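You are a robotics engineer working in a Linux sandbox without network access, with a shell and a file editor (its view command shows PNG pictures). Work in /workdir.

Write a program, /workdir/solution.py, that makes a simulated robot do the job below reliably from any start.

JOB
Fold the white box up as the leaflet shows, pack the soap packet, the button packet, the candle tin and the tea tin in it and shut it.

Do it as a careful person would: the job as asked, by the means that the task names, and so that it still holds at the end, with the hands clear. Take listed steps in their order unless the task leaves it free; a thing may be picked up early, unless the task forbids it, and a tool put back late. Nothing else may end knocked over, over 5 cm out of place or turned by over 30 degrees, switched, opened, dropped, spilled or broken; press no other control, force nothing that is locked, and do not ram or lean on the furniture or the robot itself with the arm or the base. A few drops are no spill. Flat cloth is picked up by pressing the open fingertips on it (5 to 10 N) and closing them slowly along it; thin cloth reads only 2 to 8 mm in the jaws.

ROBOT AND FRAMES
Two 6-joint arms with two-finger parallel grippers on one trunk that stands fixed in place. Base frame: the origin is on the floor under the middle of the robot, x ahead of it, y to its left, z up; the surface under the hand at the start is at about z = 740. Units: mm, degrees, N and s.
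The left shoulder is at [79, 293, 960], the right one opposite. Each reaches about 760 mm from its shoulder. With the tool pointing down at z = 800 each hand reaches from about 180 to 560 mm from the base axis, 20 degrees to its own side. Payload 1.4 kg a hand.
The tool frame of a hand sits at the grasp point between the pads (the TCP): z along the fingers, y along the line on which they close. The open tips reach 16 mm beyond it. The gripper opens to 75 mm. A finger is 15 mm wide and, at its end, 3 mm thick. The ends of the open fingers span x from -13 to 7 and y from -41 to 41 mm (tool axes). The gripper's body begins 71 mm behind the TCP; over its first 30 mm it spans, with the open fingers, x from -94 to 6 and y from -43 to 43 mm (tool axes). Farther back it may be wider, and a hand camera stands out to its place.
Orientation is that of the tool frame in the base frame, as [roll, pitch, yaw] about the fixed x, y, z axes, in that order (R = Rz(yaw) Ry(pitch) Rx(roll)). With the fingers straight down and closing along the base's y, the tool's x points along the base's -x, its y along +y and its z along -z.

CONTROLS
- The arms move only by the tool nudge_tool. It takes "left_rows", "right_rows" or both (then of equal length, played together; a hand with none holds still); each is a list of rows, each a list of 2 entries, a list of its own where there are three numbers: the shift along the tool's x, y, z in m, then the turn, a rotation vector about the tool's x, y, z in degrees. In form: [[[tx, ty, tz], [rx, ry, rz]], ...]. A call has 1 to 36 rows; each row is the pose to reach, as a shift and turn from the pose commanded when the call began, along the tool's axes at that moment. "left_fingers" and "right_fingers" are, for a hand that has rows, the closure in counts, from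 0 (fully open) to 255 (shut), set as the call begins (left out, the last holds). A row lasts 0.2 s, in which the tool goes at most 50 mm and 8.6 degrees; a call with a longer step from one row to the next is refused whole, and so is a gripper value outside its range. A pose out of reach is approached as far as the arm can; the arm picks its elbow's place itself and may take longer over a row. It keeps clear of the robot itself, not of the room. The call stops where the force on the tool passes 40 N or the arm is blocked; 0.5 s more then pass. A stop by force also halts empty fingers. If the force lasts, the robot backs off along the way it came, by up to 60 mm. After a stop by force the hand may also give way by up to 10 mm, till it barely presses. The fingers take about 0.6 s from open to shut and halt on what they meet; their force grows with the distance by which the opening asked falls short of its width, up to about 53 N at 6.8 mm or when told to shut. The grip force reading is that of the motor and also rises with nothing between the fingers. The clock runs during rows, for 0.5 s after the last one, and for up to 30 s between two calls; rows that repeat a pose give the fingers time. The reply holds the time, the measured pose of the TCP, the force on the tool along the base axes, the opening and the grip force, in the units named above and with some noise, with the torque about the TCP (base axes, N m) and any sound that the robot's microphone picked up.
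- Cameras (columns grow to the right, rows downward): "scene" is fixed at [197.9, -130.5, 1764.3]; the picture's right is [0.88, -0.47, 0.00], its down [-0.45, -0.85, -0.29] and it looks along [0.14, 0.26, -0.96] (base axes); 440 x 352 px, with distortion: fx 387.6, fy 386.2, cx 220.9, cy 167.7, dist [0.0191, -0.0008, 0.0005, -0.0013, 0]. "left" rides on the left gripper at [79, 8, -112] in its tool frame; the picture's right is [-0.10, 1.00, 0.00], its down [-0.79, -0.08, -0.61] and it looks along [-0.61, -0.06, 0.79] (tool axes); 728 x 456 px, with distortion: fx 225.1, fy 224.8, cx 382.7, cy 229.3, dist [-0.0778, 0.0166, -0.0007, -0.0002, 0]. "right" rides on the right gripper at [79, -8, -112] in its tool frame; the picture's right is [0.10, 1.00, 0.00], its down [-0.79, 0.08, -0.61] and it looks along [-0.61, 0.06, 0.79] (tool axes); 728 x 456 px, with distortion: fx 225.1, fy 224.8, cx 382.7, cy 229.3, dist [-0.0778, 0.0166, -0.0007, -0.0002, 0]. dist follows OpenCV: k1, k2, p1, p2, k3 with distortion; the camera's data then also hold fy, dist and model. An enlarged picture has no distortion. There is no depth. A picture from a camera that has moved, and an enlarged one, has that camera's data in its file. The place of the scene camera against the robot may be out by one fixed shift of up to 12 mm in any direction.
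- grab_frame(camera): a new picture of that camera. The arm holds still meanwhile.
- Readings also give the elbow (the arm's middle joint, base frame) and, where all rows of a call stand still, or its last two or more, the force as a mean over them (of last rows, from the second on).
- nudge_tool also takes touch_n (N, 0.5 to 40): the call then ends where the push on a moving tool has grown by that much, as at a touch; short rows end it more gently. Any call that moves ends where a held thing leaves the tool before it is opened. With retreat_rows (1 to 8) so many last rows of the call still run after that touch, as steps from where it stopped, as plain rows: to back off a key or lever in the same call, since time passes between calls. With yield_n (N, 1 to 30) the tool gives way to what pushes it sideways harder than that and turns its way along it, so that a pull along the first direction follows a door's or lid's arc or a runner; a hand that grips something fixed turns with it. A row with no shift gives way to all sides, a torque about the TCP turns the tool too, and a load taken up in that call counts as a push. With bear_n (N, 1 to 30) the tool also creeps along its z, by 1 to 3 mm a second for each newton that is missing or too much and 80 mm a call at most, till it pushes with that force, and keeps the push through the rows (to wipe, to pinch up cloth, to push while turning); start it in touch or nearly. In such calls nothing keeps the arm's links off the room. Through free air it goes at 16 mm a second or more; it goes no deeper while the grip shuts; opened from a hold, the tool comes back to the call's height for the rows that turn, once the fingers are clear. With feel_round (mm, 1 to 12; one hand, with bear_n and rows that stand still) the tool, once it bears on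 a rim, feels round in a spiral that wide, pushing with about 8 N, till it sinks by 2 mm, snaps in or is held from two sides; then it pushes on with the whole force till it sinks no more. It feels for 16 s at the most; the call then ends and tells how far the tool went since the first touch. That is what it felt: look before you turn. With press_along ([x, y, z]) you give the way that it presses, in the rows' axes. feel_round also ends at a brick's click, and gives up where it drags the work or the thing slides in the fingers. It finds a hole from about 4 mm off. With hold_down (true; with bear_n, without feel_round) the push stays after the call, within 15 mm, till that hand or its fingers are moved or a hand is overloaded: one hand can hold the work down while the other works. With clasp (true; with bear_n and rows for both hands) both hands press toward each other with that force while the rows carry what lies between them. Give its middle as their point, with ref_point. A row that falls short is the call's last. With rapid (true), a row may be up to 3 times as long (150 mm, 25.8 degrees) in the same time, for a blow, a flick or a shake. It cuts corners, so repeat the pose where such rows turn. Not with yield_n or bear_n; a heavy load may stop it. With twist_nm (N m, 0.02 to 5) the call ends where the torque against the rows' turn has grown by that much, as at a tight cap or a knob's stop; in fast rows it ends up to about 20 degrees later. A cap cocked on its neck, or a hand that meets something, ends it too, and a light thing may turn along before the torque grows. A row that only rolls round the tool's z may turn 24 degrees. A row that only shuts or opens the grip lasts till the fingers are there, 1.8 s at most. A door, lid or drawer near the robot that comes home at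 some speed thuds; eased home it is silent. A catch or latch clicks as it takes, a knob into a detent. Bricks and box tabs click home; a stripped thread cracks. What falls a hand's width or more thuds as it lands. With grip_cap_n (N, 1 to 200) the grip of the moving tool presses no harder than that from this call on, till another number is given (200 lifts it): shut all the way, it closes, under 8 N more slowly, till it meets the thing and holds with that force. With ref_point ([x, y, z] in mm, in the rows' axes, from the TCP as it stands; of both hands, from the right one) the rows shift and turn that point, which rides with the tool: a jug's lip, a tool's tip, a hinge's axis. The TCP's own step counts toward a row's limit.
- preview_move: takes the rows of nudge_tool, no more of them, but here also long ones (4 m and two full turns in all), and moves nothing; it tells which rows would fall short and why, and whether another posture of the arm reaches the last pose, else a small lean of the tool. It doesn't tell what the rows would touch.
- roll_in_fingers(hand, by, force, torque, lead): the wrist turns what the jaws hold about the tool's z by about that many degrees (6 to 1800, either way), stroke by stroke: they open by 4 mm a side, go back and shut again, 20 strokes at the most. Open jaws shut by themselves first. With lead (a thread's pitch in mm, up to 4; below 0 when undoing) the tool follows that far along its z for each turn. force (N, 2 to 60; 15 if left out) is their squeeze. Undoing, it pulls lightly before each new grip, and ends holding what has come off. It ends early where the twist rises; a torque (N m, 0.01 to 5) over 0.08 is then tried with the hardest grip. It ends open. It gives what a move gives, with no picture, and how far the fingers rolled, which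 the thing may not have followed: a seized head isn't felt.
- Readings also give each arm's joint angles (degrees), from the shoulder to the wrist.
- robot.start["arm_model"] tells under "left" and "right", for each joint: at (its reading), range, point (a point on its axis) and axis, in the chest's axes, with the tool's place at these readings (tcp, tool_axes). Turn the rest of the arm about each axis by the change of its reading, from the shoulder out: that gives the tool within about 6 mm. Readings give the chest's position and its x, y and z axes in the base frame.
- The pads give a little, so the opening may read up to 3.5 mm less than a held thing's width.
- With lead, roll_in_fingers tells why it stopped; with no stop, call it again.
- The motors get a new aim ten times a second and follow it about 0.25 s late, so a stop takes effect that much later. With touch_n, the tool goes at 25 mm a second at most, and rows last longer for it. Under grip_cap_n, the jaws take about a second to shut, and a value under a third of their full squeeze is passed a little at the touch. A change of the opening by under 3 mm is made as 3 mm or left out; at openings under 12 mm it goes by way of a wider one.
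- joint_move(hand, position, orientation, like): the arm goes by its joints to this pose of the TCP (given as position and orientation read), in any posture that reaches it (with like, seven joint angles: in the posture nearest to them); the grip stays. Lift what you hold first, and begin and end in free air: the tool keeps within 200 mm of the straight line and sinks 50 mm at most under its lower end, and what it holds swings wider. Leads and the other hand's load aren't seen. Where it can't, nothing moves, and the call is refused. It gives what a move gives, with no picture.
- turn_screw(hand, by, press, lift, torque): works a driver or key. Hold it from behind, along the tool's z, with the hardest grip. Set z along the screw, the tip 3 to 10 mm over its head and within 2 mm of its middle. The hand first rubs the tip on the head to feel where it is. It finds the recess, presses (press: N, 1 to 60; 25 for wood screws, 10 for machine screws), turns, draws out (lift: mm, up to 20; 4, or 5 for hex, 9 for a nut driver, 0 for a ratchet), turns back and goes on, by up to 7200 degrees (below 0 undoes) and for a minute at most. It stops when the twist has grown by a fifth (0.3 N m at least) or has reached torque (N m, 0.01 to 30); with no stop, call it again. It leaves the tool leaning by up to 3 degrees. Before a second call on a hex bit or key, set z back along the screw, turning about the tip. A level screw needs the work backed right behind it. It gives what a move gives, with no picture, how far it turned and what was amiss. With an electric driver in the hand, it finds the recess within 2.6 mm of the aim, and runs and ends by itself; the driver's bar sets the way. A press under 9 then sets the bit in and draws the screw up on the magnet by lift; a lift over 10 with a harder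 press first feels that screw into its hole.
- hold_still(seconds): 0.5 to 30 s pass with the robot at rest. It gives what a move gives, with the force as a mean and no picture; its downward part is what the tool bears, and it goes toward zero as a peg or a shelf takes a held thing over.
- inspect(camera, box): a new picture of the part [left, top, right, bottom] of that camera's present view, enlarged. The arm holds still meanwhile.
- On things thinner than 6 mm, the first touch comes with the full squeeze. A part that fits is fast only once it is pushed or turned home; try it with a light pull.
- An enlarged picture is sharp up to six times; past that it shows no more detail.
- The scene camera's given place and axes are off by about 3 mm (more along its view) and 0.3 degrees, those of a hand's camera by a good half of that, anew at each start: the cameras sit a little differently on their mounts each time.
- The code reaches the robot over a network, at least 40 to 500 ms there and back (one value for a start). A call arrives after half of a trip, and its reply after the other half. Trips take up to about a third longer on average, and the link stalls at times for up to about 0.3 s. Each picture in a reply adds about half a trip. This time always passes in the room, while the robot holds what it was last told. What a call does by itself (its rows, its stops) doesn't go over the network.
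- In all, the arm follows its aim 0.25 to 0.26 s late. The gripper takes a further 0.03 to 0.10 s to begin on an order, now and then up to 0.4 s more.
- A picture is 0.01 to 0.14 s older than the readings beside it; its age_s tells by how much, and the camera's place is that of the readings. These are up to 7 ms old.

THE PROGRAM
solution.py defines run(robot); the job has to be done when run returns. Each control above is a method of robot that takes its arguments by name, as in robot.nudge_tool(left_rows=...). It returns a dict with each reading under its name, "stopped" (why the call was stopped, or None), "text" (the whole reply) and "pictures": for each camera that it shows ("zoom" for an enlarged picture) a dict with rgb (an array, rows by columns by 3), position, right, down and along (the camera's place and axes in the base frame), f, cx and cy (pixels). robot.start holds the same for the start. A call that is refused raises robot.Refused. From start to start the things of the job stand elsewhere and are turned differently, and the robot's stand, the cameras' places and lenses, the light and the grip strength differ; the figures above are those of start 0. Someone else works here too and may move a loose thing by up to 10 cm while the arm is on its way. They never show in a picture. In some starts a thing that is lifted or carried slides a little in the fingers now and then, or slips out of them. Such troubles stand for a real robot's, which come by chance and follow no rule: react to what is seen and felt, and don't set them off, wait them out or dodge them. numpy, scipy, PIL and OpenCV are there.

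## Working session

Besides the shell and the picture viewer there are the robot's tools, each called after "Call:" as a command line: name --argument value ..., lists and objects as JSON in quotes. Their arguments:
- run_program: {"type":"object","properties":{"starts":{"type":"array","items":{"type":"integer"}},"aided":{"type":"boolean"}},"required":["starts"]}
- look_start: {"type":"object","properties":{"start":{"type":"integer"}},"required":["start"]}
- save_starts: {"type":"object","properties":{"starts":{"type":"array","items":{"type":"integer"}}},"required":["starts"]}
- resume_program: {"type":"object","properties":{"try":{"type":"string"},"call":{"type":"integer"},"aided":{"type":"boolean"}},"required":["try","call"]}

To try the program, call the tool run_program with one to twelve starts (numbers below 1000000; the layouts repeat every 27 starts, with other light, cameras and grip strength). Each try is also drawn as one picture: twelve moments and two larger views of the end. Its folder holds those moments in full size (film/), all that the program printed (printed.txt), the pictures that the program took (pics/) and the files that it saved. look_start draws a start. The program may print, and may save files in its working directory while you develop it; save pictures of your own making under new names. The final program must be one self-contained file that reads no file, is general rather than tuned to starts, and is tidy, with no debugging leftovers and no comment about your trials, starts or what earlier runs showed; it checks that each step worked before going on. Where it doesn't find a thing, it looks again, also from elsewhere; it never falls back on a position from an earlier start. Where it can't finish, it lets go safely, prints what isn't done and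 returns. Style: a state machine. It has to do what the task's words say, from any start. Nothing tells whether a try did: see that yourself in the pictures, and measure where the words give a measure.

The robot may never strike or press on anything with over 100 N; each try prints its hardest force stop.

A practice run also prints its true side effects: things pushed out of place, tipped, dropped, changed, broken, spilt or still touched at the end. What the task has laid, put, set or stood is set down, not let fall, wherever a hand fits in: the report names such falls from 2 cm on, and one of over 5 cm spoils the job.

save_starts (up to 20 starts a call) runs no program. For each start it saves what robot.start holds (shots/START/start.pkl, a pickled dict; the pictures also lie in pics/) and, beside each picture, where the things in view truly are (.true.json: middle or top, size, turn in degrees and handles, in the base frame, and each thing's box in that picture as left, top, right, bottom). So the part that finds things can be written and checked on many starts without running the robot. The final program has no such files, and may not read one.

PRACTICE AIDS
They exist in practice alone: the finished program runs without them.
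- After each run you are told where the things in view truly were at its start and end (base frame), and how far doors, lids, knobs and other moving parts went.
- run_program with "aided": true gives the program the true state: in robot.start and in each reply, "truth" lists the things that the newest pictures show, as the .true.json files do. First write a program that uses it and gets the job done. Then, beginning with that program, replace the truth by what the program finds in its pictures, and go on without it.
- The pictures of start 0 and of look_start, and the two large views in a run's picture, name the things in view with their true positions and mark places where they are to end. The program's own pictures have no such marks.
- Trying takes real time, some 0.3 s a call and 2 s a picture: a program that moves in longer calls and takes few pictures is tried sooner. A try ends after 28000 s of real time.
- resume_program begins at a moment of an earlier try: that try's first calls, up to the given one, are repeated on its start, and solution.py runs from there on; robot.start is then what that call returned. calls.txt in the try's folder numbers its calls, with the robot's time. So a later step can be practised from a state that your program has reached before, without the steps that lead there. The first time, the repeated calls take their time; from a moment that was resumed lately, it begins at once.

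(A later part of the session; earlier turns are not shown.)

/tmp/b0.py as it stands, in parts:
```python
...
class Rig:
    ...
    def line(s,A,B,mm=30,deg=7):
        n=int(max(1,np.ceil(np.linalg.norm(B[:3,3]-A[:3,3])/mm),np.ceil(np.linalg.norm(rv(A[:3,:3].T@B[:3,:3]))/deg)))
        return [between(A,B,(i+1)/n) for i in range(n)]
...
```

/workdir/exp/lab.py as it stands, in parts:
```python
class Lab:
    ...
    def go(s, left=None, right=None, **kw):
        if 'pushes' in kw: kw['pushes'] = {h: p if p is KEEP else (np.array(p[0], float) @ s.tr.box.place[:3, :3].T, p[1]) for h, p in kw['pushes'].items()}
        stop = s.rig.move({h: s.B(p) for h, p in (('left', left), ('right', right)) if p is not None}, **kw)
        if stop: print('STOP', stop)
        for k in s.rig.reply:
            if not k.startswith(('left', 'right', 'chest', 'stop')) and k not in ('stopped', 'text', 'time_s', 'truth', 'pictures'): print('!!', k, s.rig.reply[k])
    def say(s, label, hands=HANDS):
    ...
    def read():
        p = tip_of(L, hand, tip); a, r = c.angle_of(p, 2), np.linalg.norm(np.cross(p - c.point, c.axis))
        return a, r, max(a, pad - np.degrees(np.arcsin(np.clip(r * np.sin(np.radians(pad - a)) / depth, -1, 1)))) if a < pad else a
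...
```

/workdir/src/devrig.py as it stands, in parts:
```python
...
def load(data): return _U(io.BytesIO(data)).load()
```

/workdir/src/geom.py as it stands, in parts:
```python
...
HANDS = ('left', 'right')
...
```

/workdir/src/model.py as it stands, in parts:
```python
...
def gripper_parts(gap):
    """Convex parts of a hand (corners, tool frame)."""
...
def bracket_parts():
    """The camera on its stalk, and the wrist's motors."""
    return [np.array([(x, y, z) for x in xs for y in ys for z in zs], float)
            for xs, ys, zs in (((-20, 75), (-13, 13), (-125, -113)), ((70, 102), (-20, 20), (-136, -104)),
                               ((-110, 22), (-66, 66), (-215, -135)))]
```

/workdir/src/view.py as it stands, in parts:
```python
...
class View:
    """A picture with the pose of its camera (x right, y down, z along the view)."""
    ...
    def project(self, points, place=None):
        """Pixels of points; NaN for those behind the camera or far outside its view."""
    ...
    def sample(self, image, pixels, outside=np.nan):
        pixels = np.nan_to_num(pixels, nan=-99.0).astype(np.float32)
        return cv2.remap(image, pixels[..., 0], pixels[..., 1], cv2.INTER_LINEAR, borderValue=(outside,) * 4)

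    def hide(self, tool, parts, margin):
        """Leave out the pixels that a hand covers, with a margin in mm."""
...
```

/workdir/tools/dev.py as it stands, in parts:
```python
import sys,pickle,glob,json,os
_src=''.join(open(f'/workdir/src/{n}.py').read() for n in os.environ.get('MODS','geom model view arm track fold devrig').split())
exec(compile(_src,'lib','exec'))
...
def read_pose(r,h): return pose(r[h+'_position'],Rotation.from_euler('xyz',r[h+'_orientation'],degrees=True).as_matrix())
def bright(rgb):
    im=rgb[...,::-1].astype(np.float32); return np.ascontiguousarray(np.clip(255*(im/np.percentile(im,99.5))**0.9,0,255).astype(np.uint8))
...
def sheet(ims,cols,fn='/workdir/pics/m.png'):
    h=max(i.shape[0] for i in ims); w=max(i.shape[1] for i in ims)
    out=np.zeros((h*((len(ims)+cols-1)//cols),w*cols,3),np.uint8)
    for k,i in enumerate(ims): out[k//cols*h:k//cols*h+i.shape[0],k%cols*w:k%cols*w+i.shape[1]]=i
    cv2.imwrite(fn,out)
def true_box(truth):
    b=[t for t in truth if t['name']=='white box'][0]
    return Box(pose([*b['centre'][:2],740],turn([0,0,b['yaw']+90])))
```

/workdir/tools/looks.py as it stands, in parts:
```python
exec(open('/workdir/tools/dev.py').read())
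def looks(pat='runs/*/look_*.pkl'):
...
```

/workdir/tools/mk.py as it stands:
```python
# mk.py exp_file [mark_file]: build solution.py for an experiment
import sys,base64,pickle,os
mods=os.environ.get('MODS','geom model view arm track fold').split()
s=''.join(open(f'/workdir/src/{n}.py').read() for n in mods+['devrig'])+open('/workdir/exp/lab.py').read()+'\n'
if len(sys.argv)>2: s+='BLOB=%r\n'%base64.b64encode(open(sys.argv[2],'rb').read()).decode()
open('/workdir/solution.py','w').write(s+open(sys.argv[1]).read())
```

View /workdir/pics/m.png

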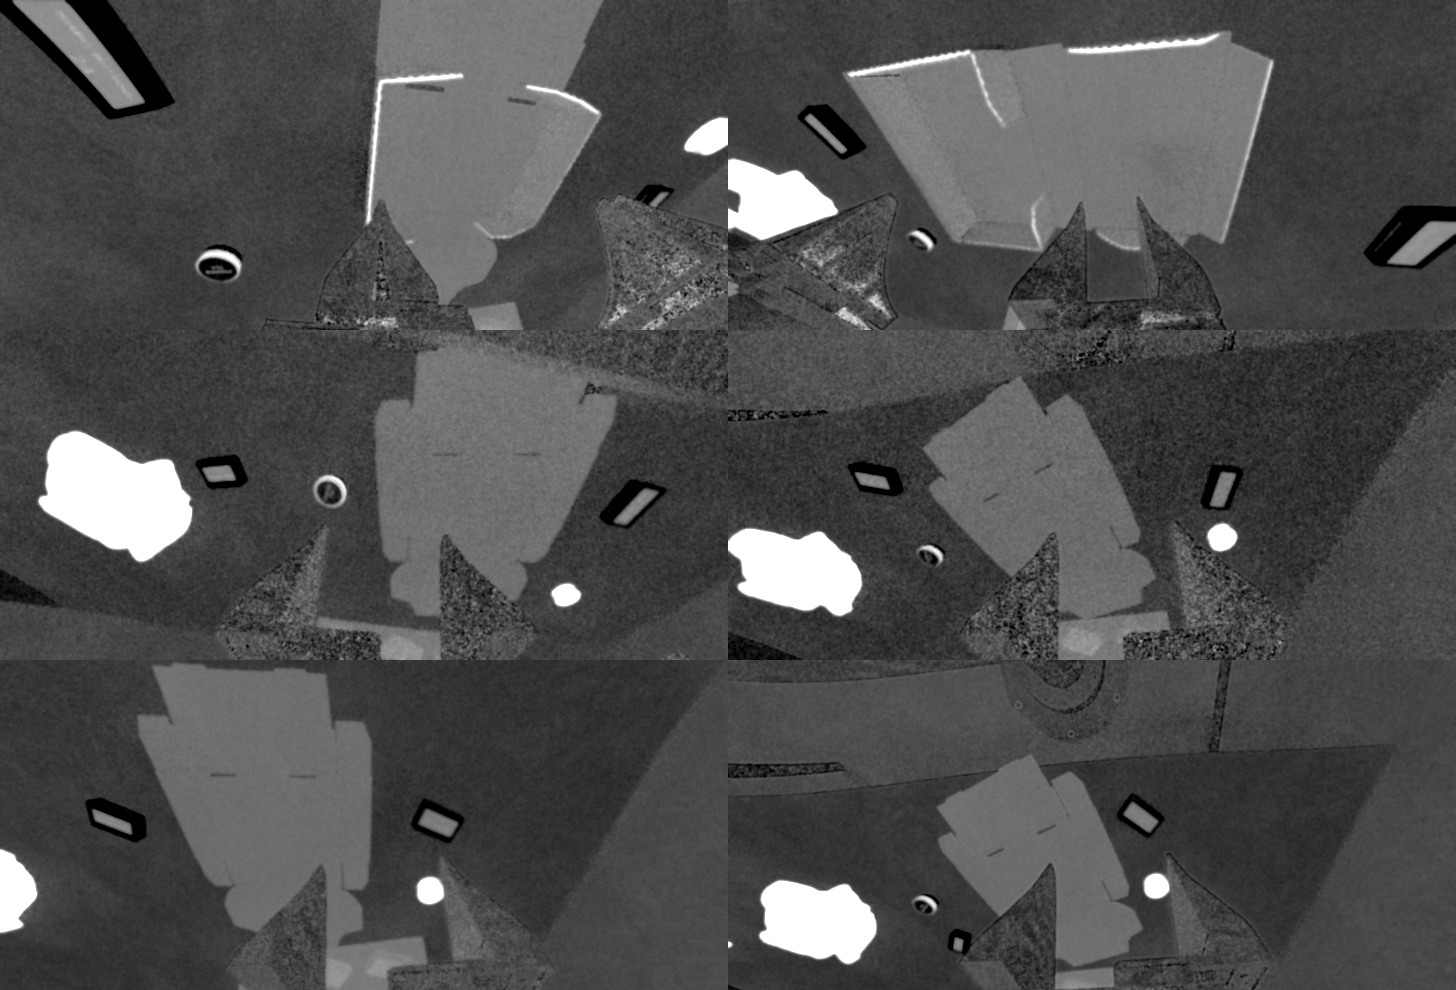

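```bash
cd /workdir
python3 - <<'E'
exec(open('/workdir/tools/dev.py').read())
ims=[]
xs,ys=np.meshgrid(np.arange(900,80,-4.),np.arange(620,-620,-4.),indexing='ij'); P=np.stack([xs,ys,0*xs+740],-1)
for s in range(27):
    st=pickle.load(open(f'shots/{s}/start.pkl','rb')); out=np.zeros((*xs.shape,3),np.float32); have=np.zeros(xs.shape,bool)
    for cam,m in (('left',ys>=0),('right',ys<0),('left',ys<0),('right',ys>=0),('scene',ys<999)):
        v=View(st['pictures'][cam])
        if cam!='scene': v.hide(read_pose(st,cam),gripper_parts(75),2.5); o='left' if cam=='right' else 'right'; v.hide(read_pose(st,o),gripper_parts(75)+bracket_parts(),5)
        px=v.project(P); ok=(v.sample(v.hidden,px,1)==0)&m&~have; im=v.sample(v.rgb.astype(np.float32),px,0); im*=130/np.median(im[ok].reshape(-1,3),0) if ok.any() else 1
        out[ok]=im[ok]; have|=ok
    im=np.ascontiguousarray(np.clip(out[...,::-1],0,255).astype(np.uint8))
    for y in (400,-400): cv2.line(im,(int((620-y)/4),0),(int((620-y)/4),205),(0,255,255),1)
    for x in (200,650): cv2.line(im,(0,int((900-x)/4)),(310,int((900-x)/4)),(0,255,255),1)
    cv2.putText(im,str(s),(3,14),0,0.5,(0,0,255),2); ims.append(im)
sheet(ims,5)
E
```

```text
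(no output)
```

View /workdir/pics/m.png

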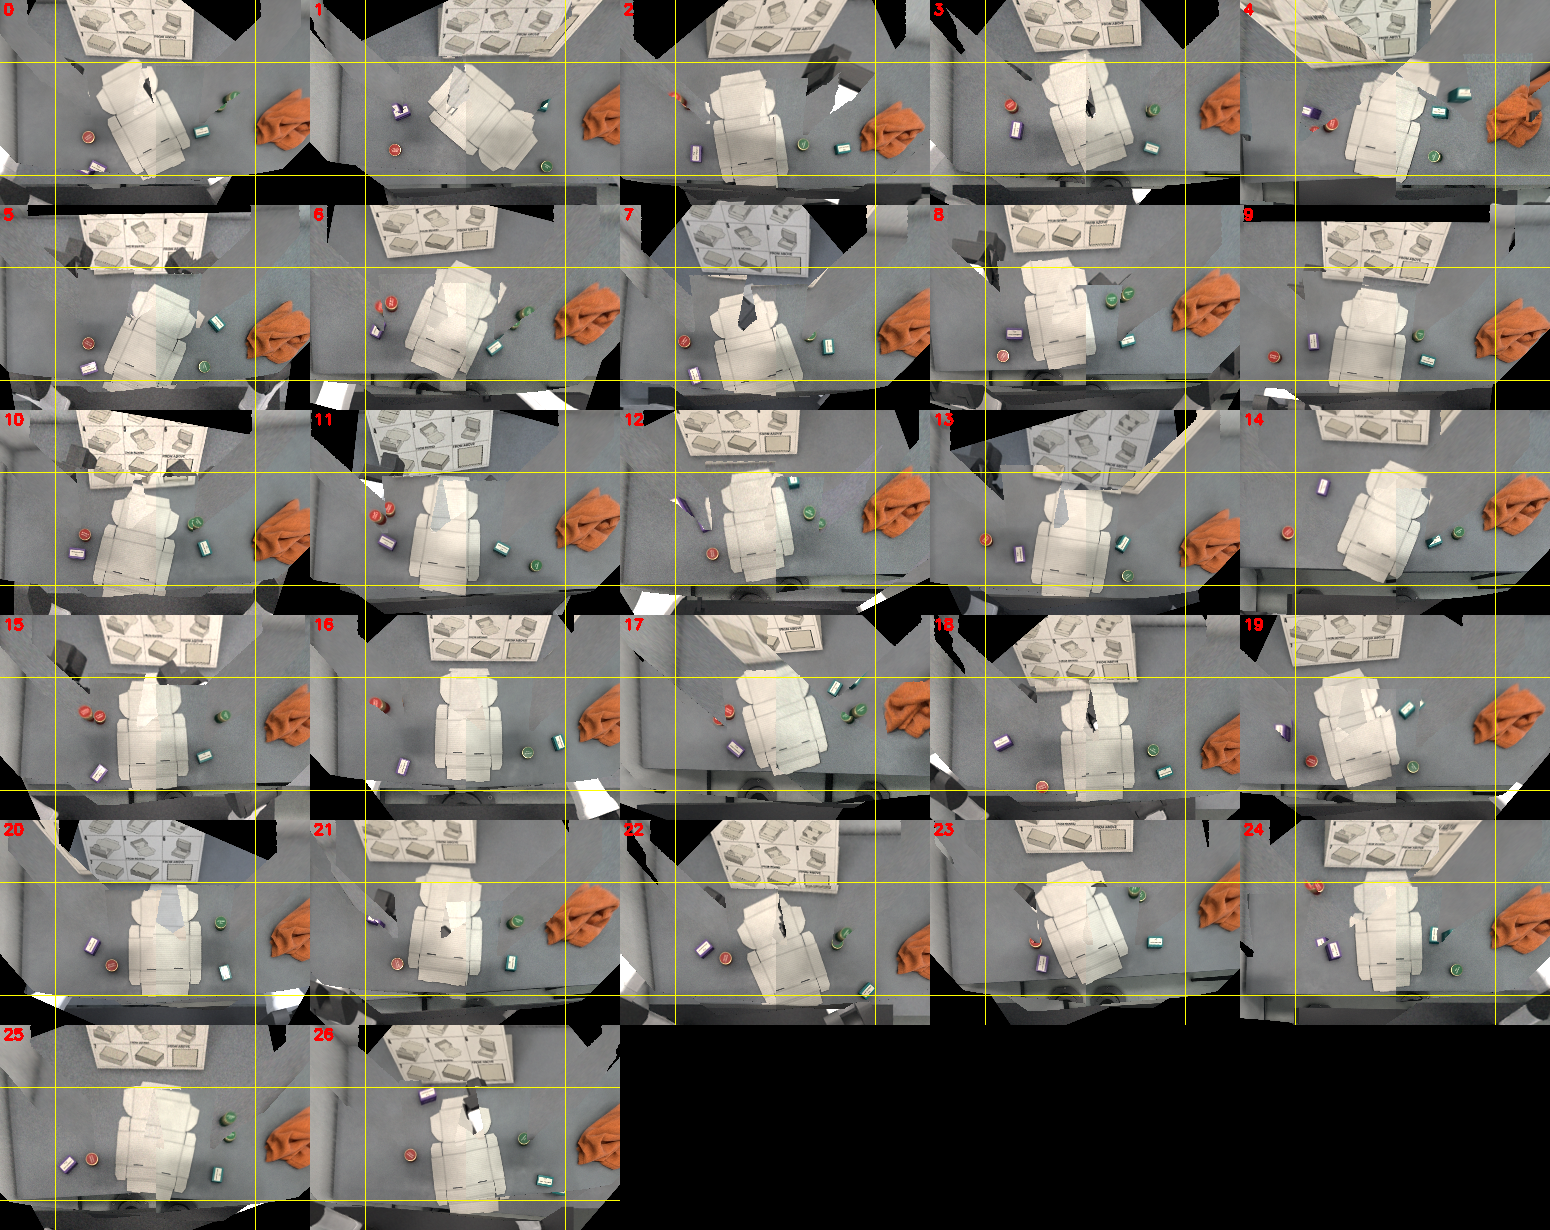

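```bash
cd /workdir && python3 - <<'E'
exec(open('/workdir/tools/dev.py').read())
names=set()
for s in range(27):
    T={}
    for c in ('scene','left','right'):
        for t in json.load(open(f'shots/{s}/pics/000_{c}.true.json'))['things']: T[t['name']]=t
    names|=set(T)
    b=T['white box']
    print(s,'box',b['centre'][:2],b['yaw']+90,*[f"{n[:3]} {T[n]['centre'][0]:.0f},{T[n]['centre'][1]:.0f}" for n in T if not n.startswith('white')])
print([n for n in names if not n.startswith('white')])
ims=[]
xs,ys=np.meshgrid(np.arange(850,100,-2.5),np.arange(520,-520,-2.5),indexing='ij'); P=np.stack([xs,ys,0*xs+740],-1)
for s in (17,12,16,23,6,14,9,5,7,20,10,13):
    st=pickle.load(open(f'shots/{s}/start.pkl','rb')); v=View(st['pictures']['scene']); im=bright(v.sample(v.rgb,v.project(P),0))
    for x in range(200,850,100): cv2.line(im,(0,int((850-x)/2.5)),(416,int((850-x)/2.5)),(0,255,255),1); cv2.putText(im,str(x),(380,int((850-x)/2.5)),0,0.4,(0,0,255),1)
    cv2.putText(im,str(s),(3,14),0,0.5,(0,0,255),2); ims.append(im)
sheet(ims,4)
E
```

```text
0 box [374.0, 25.0] 27.0 soa 230,236 but 376,-193 can 347,270 tea 483,-263
1 box [459.0, -25.0] 230.0 soa 450,264 but 474,-300 can 302,283 tea 233,-318
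2 box [314.0, 90.0] 12.0 soa 271,307 but 337,-285 can 464,344 tea 338,-122
3 box [405.0, -31.0] 19.0 soa 383,262 but 306,-269 can 476,281 tea 456,-268
4 box [333.0, 57.0] -15.0 soa 459,326 but 454,-188 can 373,277 tea 278,-173 ora 431,-481
5 box [295.0, 41.0] -24.0 soa 247,273 but 423,-248 can 342,274 tea 255,-196
6 box [385.0, 74.0] -23.0 soa 387,349 but 339,-121 can 476,296 tea 439,-197
7 box [286.0, 84.0] 17.0 soa 219,313 but 323,-179 can 346,362 tea 372,-114
8 box [398.0, 91.0] 10.0 soa 356,286 but 343,-184 can 273,332 tea 487,-125
9 box [286.0, 113.0] -10.0 soa 359,326 but 276,-123 can 302,478 tea 374,-90
10 box [310.0, 93.0] -16.0 soa 344,314 but 345,-182 can 415,281 tea 441,-145
11 box [354.0, 82.0] -4.0 soa 357,322 but 339,-147 can 482,325 tea 267,-274
12 box [409.0, 58.0] 9.0 soa 463,287 but 571,-102 can 335,251 tea 451,-159
13 box [315.0, 58.0] -7.0 soa 317,259 but 367,-141 can 369,386 tea 243,-160
14 box [404.0, 59.0] -22.0 soa 585,285 but 385,-161 can 394,429 tea 418,-257
15 box [381.0, 0.0] 2.0 soa 276,214 but 330,-209 can 496,213 tea 511,-285
16 box [410.0, -14.0] 0.0 soa 286,251 but 383,-380 can 529,279 tea 344,-254
17 box [439.0, -12.0] 18.0 soa 350,175 but 610,-249 can 487,206 tea 493,-269 ora 531,-531
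18 box [328.0, -56.0] 3.0 soa 395,312 but 270,-318 can 224,164 tea 352,-272
19 box [395.0, 145.0] 16.0 soa 429,430 but 520,-52 can 307,335 tea 292,-70
20 box [367.0, -48.0] -2.0 soa 405,237 but 279,-283 can 323,162 tea 466,-270
21 box [425.0, 83.0] -6.0 soa 515,372 but 319,-167 can 324,272 tea 490,-164
22 box [294.0, -42.0] 20.0 soa 391,289 but 218,-352 can 346,207 tea 397,-235
23 box [431.0, -16.0] 20.0 soa 328,165 but 389,-288 can 412,185 tea 581,-221
24 box [405.0, 40.0] 2.0 soa 387,275 but 433,-152 can 621,322 tea 300,-233
25 box [382.0, 12.0] -8.0 soa 343,347 but 319,-234 can 355,251 tea 476,-272
26 box [326.0, 10.0] 10.0 soa 598,195 but 275,-295 can 365,243 tea 433,-218
['orange t-shirt', 'soap packet', 'candle tin', 'button packet', 'tea tin']
```

View /workdir/pics/m.png

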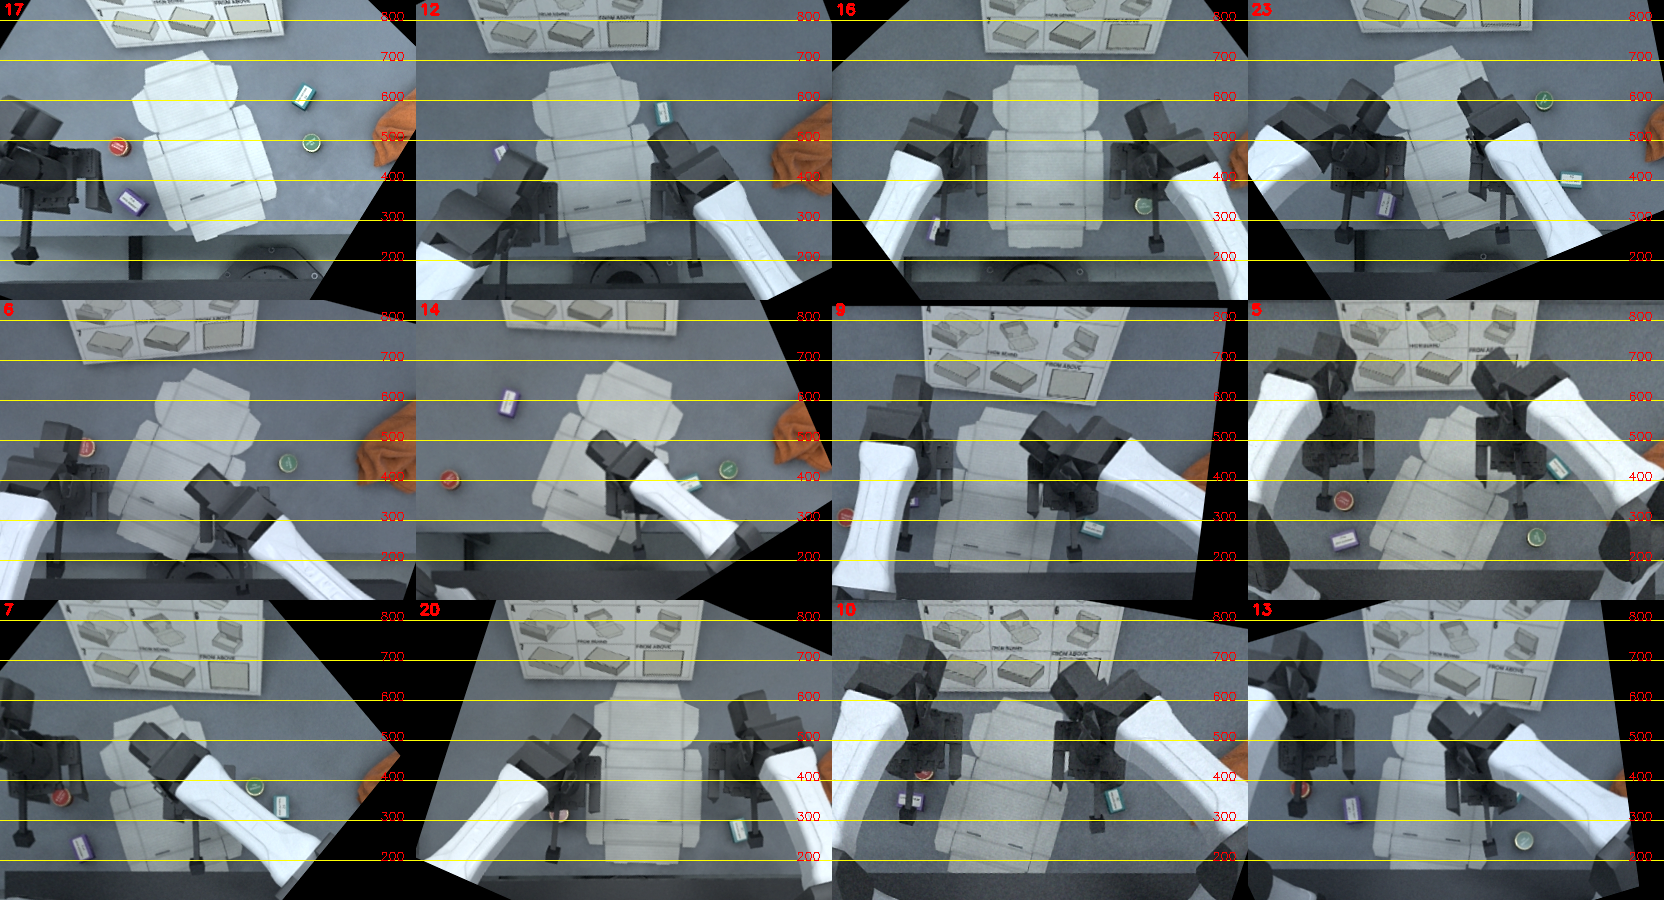

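```bash
cd /workdir
cut -c1-190 runs/037_start20/printed.txt; cut -c1-190 runs/038_start20/printed.txt | grep -v "^\[.*\]$" | head -30
```

```text
side gap 2.3
[304] front under: (328,4,90,z750 t4) LBE=75 LFE=80 LS=86 RBE=75 RFE=80 | r tip [-160.9   -0.6    2.9] lag [-4.2 -0.7 -1. ] push [ 2.  -0.3 -1.1] 
[318] look 0.43 [332.8   6.8 739.9] 89.8 true ([329.0, 5.0, 741.0], 90.0) front=3 inner=1 LBE=75 LFE=80 LS=81 RBE=75 RFE=80 RS=82 rim=1
[328]    96 reads 95 r 92 ax 0.6 tr 2.5: (329,5,90) front=90 inner=7 LFE=91 LS=79 RFE=91 RS=79 rim=8
[330]    96 reads 95 r 92 ax 0.4 tr 2.5: (329,5,90) 
mark up call 330
[332] dir 108: (329,5,90) front=93 inner=8 LFE=102 RFE=103 rim=10 | r tip [-56.8   2.   94.4] lag [-0.7  1.8  1.4] push [ 3.5 -0.  -1.6] 
[334] dir 120: (329,5,90) front=94 inner=12 LFE=110 RFE=111 rim=14 | r tip [-48.4   1.4  91.9] lag [-1.3  1.3  2.3] push [ 4.7 -0.2 -3.1] 
[336] dir 133: (329,5,90) LFE=114 RFE=117 rim=28 | r tip [-38.4   1.5  85.1] lag [-0.1  1.3  1.1] push [ 4.6 -0.1 -4. ] 
[338] dir 148: (329,5,90) RFE=114 rim=44 | r tip [-30.6   1.6  74.9] lag [0.4 1.5 0.3] push [ 3.1 -0.1 -4.8] 
[340] dir 163: (329,5,90) inner=14 LFE=110 RFE=110 rim=54 | r tip [-28.1   1.4  66.5] lag [-0.8  1.3  2.8] push [ 3.6 -0.3 -6.8] 
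[342] dir 175: (329,5,90) front=93 inner=19 LFE=112 LS=82 RFE=112 RS=82 rim=59 | r tip [-27.4   1.5  59.4] lag [-1.4  1.3  4.5] push [ 3.6 -0.4 -9.4] 
[344] released: (329,5,90) front=54 inner=6 LFE=81 RFE=82 rim=30
[345] look 0.93 [329.9   5.  739.9] 88.9 true ([329.0, 5.0, 741.0], 90.0) front=53 inner=6 LBE=75 LFE=81 LS=81 RBE=75 RFE=82 RS=82 rim=30
mark over call 345
[349] (70, 46, 3): (329,5,90) front=75 LFE=86 LS=79 RFE=86 RS=80 rim=31 | r tip [-77.9   1.6  69.7] lag [-2.7  1.4 -0.9] push [ 1.3  0.3 -1.7] 
[351] (86, 58, 6): (329,5,90) front=92 inner=10 LFE=98 RFE=99 rim=40 | r tip [-55.2   2.   65.1] lag [-4.   1.9  0.3] push [ 2.7  0.2 -2.8] 
[353] (90, 76, 9): (329,5,90) inner=15 RFE=100 rim=42 | r tip [-52.8   1.9  62.7] lag [-9.8  1.8  8. ] push [ 7.6 -0.  -9.5] 
[355] (90, 92, 12): (329,5,90) front=93 LFE=109 LS=80 RFE=108 rim=55 | r tip [-48.2   1.7  57.4] lag [-5.8  1.6 11.3] push [ 12.9  -0.4 -17.1] 
[357] z 40: (329,5,90) inner=17 LFE=110 LS=82 RFE=110 RS=82 rim=59 | r tip [-46.1   1.7  55. ] lag [-8.   1.5 15. ] push [ 15.8  -0.8 -26.7] 
STOP stopped in row 4 (right hand): the force on the tool passed its limit at 43 N (the readings are from after the stop); the commanded pose is now the measured one
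[359] z 31: (325,7,89) front=92 inner=13 LFE=102 LS=83 RFE=102 RS=83 rim=61 | r tip [-47.5   6.6  57.9] lag [0.7 0.4 0. ] push [0. 0. 0.] 
[361] z 21: (325,7,89) inner=26 rim=60 | r tip [-47.2   5.2  53.2] lag [-10.    5.   32.2] push [  4.9  -0.3 -16.3] 
STOP stopped in row 5 (right hand): the force on the tool passed its limit at 41 N (the readings are from after the stop); the commanded pose is now the measured one
[363] z 14: (322,6,89) inner=21 LFE=98 LS=84 RFE=97 RS=85 rim=62 | r tip [-48.9   8.7  56.6] lag [-0.1 -0.5  0. ] push [0. 0. 0.] 
mark caged call 363
[365] press: (322,2,89) front=90 inner=49 LFE=90 LS=90 RFE=90 RS=90 rim=97 | r tip [-40.2   4.1   3.8] lag [ -2.    4.  -10.2] push [-0.3 -0.6 -7.4] 
[367] shut 8.7: (324,10,89) inner=110 LS=88 RS=88 rim=70 | r tip [-44.8   2.6   3.6] lag [ -6.7   2.5 -10.4] push [ 0.5 -0.3 -7.8] 
mark shut call 367
[369] pressed 8.7: (324,10,89)  | r tip [-46.    3.3   1.8] lag [  2.1   3.1 -12.2] push [  0.6  -0.3 -17.9] 
[373] open: (324,27,90) inner=107 rim=72
[375] released: (324,27,90) 
[383] look 0.36 [329.4  22.9 739.8] 90.2 true ([324.0, 27.0, 742.0], 90.0) front=90 inner=107 LBE=75 LFE=90 LS=81 RBE=74 RFE=90 RS=88 rim=72
mark tray call 383
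[385] look 0.64 [325.2  26.3 740. ] 89.5 true ([324.0, 27.0, 742.0], 90.0) front=90 inner=107 LBE=75 LFE=90 LS=81 RBE=74 RFE=90 RS=88 rim=72
!! heard click, click
[391] touch: (324,27,90) front=90 inner=98 LFE=90 LS=89 RBE=74 RFE=90 RS=89 rim=81 | r tip [-59.2  -4.3  50.1] lag [ 4.4 -4.4  1.1] push [-0.4  0.7 -1.2] 
[393] 6: (324,27,90)  | r tip [-59.4  -4.4  49.3] lag [ 4.2 -4.5 -0.7] push [-0.4  0.6 -5.4] 
[395] 12: (324,27,90) inner=94 rim=85 | r tip [-59.2  -3.9  47.8] lag [ 4.5 -4.1 -2.2] push [ -0.3   0.6 -10.7] 
[397] 18: (324,27,90) inner=89 rim=90 | r tip [-59.7  -4.3  46.2] lag [ 4.  -4.4 -3.8] push [ -0.4   0.5 -15.9] 
[399] 24: (324,27,90) front=90 inner=86 LS=90 RS=90 rim=94 | r tip [-59.2  -4.2  44.6] lag [ 4.5 -4.3 -5.4] push [ -0.4   0.4 -21.3] 
[401] 28: (324,27,90)  | r tip [-61.   -2.1  40.9] lag [ 2.6 -2.2 -9.1] push [ -0.4   0.3 -23.9] 
[403] off: (323,25,90) front=89
[407] look 0.73 [323.8  24.  740. ] 89.2 true ([323.0, 25.0, 742.0], 90.0) front=89 inner=85 LBE=74 LFE=90 LS=90 RBE=74 RFE=90 RS=90 rim=94
mark tray call 407
```

```bash
cd /workdir && cut -c1-230 runs/047_start20/printed.txt; grep -A8 "beside" runs/042_start20/printed.txt | cut -c1-150 | head -16
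```

```text
[978] over: (323,-61,89) back=90 flap=54 front=89 inner=85 LFE=90 LW=97 lid=55 RS=90 RW=95 rim=94 | l tip [-15.2   1.2 106.9] lag [1.4 1.3 0.9] push [-1.8 -0.2 -1.9] 
reads 59.41846146559615 56.70010623695061
mark over call 980
[984] taken: (323,-62,89) flap=68 lid=58 RBE=90 | r tip [-72.3 -42.   97.7] lag [-3.2 -2.2  7.1] push [ 0.6  0.1 -3.5] 
[988] backed: (323,-62,89) LBE=90 | l tip [ 73.8 -40.1  38.4] lag [ 1.3 -0.1  2.4] push [-0.7  0.2 -0.7]  | r tip [-72.1 -42.   97.4] lag [-3.  -2.2  6.8] push [ 0.5  0.1 -3.3] 
[990] 63 76: (322,-58,90) flap=78 lid=62 | l tip [ 72.6 -41.   38.3] lag [ 0.1 -1.   2.3] push [-1.9 -0.3 -0.5]  | r tip [-67.6 -41.6  84.8] lag [-2.9 -1.7 -1.7] push [ 1.3  0.2 -2.5] 
[992] 66 88: (322,-58,90) flap=88 lid=64 | l tip [ 72.4 -41.   38.3] lag [-0.1 -1.   2.3] push [-2.5 -0.3 -0.5]  | r tip [-63.5 -41.4  76.3] lag [-1.8 -1.6  0.1] push [ 1.9  0.1 -2.6] 
[994] 67 98: (322,-58,90) flap=98 lid=65 | l tip [ 72.3 -41.   38.3] lag [-0.2 -1.   2.3] push [-3.  -0.3 -0.4]  | r tip [-58.9 -41.4  71.1] lag [-1.3 -1.6 -0.8] push [ 2.3  0.3 -2.1] 
[996] 67 106: (322,-58,90) flap=103 | l tip [ 72.1 -41.2  38.3] lag [-0.4 -1.1  2.3] push [-2.9 -0.  -0.4]  | r tip [-55.7 -41.4  70.3] lag [-1.9 -1.6 -0.7] push [ 2.8  0.2 -1.7] 
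[998] 68 106: (322,-58,90)  | l tip [ 72.2 -41.1  38.1] lag [-0.3 -1.   2.1] push [-2.7  0.1 -0.3]  | r tip [-55.2 -41.3  70. ] lag [-0.9 -1.5  1.1] push [ 2.8  0.1 -2.2] 
[1000] 73 106: (322,-58,90) flap=106 lid=69 | l tip [ 72.2 -41.1  38. ] lag [-0.3 -1.   2. ] push [-2.7  0.1 -0.3]  | r tip [-55.1 -41.4  62. ] lag [ 0.4 -1.6  3.9] push [ 2.8 -0.1 -4.1] 
[1002] 76 106: (322,-58,90) flap=109 lid=72 | l tip [ 72.3 -41.1  38. ] lag [-0.2 -1.   2. ] push [-2.8  0.1 -0.3]  | r tip [-53.7 -41.   57.5] lag [ 2.1 -1.2  5.9] push [ 2.5 -0.2 -6.8] 
mark tucked call 1002
[1004] upper: (321,-72,90) flap=104 lid=66 | r tip [  2.7 -40.   72.4] lag [11.1 -0.1  3.1] push [-1.9 -0.4 -0.3] 
[1006] 84 3: (322,-72,90) flap=100 lid=73 | r tip [ -0.4 -40.4  65.2] lag [10.1 -0.6  6.9] push [-1.1 -0.2 -4.8] 
[1008] 90 3: (322,-72,90) flap=97 lid=80 | r tip [ -1.7 -40.4  59. ] lag [ 9.4 -0.6  9.1] push [-0.6 -0.2 -5.9] 
[1010] 90 8: (322,-73,90) flap=93 lid=87 | r tip [ -2.7 -40.1  52.7] lag [ 8.4 -0.3  2.7] push [-1.3 -0.1 -8.1] 
mark shut call 1010
[1012] off: (321,-73,90) back=87 flap=90 lid=89
back=87.0 lid=89.0 rim=93.8 flap=89.7 inner=85.4 front=89.4
back=87.0 lid=89.0 rim=93.8 flap=89.7 inner=85.4 front=89.4
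back=87.0 lid=89.0 rim=93.8 flap=89.7 inner=85.4 front=89.4
[617] right back ear beside: (250,4,1) rim=94 | r tip [101.4 -63.1  18. ] lag [ 5.8  2.8 -5.3] push [-0.9 -1.1  3.2] 
[619]   90: (250,4,1) RBE=95 | r tip [ 68.  -58.2  11.2] lag [ -4.4  -1.6 -12.1] push [-0.7 -1.8  6.6] 
[621]   114: (250,4,1) RBE=117 | r tip [ 51.9 -59.6  10.7] lag [ -2.4  -3.9 -12.6] push [-0.6 -1.7  6.8] 
[623]   138: (250,4,1) RBE=140 | r tip [ 37.4 -69.2  10.5] lag [ -1.1  -3.8 -12.8] push [-0.6 -2.2  7.7] 
[626]   pinched 19.8: (250,4,1) RBE=154 | r tip [ 36.4 -89.3  11.9] lag [  6.9  -0.8 -11.5] push [-1. -1.  8.] 
[630] right back ear rests: (250,4,1) RBE=89
[646] left back ear beside: (251,5,1) LFE=90 | l tip [96.5 63.9 28.1] lag [ 0.9 -1.8  4.6] push [-0.1 -0.1 -1.7] 
[648]   90: (251,5,1) LBE=99 | l tip [65.9 57.2 21.5] lag [-6.6  3.7 -2.2] push [-0.1 -0.2  0.3] 
[650]   114: (251,5,1) LBE=122 | l tip [48.6 61.3 20.7] lag [-6.   5.6 -2.9] push [-0.1  0.2  0.6] 
[652]   138: (251,5,1) LBE=142 | l tip [35.5 70.  20.8] lag [-3.3  4.7 -2.8] push [-0.1  0.3  0.5] 
[655]   pinched 19.8: (251,5,1) LBE=156 | l tip [33.1 90.  22.2] lag [ 3.3  1.5 -1.2] push [-0.  -0.3  0.2] 
[659] left back ear rests: (251,5,1) LBE=90
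[667] look 0.81 [252.8   5.3 740. ] 0.2 true ([251.0, 5.0, 742.0], 1.0) front=89 inner=85 LBE=90 LFE=90 LS=90 LW=97 RBE=89 RFE=90 RS=90 rim=94
mark wings call 667
right gap 2.3
```

```bash
cd /workdir && mkdir -p old && cp -r src old/src1 && sed -i 's#/workdir/src/#/workdir/old/src1/#' tools/mk.py && python3 - <<'E'
exec(open('/workdir/tools/dev.py').read())
import collections
D=collections.defaultdict(list); crops=[]
for s in list(range(29))+[54,55]:
    st=pickle.load(open(f'shots/{s}/start.pkl','rb'))
    for cam in HANDS:
        rgb=st['pictures'][cam]['rgb']; b=np.log(cv2.GaussianBlur(rgb.astype(np.float32),(0,0),0.8)+6); c=b[...,[0,2]]-b[...,1:2]
        t=np.median(c[40:200].reshape(-1,2),0); D['table'].append([*t,np.median(rgb[40:200])]); c=c-t
        for th in json.load(open(f'shots/{s}/pics/000_{cam}.true.json'))['things']:
            if th['name'].startswith('white') or 'box' not in th: continue
            l,tp,r,bt=th['box']; m=25; q=c[max(0,tp-m):bt+m,max(0,l-m):r+m]; g=rgb[max(0,tp-m):bt+m,max(0,l-m):r+m]
            k=(np.hypot(q[...,0],q[...,1])>0.2)&(g.max(2)>50)
            if k.sum()<60: continue
            h=np.degrees(np.arctan2(q[k][:,1],q[k][:,0])); D[th['name']].append([*np.percentile(h%360 if th['name'][:3] in('but','tea') else h,[15,50,85]),np.median(np.hypot(*q[k].T))])
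            if s in(2,3,11,13) and k.sum()>200: crops.append(cv2.resize(bright(rgb)[max(0,tp-m):bt+m,max(0,l-m):r+m],(200,200),interpolation=cv2.INTER_CUBIC))
np.set_printoptions(precision=2)
for k,v in D.items(): print(k,len(v),np.percentile(v,[5,50,95],axis=0).T.tolist() if 0 else np.percentile(v,[5,50,95],axis=0).T.round(2).tolist())
sheet(crops[:16],8)
E
```

```text
table 62 [[-0.14, -0.1, -0.05], [0.05, 0.07, 0.11], [56.1, 68.0, 78.95]]
soap packet 56 [[-14.8, 59.13, 61.01], [40.0, 61.93, 63.41], [62.85, 64.34, 65.98], [0.32, 0.4, 0.5]]
button packet 61 [[178.95, 180.26, 181.36], [180.53, 181.93, 188.43], [184.11, 187.01, 319.56], [0.32, 0.45, 0.65]]
candle tin 59 [[-43.95, -27.69, -18.47], [-10.39, -8.98, -6.77], [-6.88, -5.13, 63.08], [0.46, 0.59, 0.68]]
tea tin 54 [[213.33, 216.0, 218.82], [219.09, 222.78, 228.79], [244.35, 258.01, 279.76], [0.29, 0.37, 0.5]]
orange t-shirt 6 [[-42.44, -41.59, -39.77], [-40.04, -39.3, -36.47], [-35.99, -35.18, -32.05], [0.67, 0.76, 0.78]]
```

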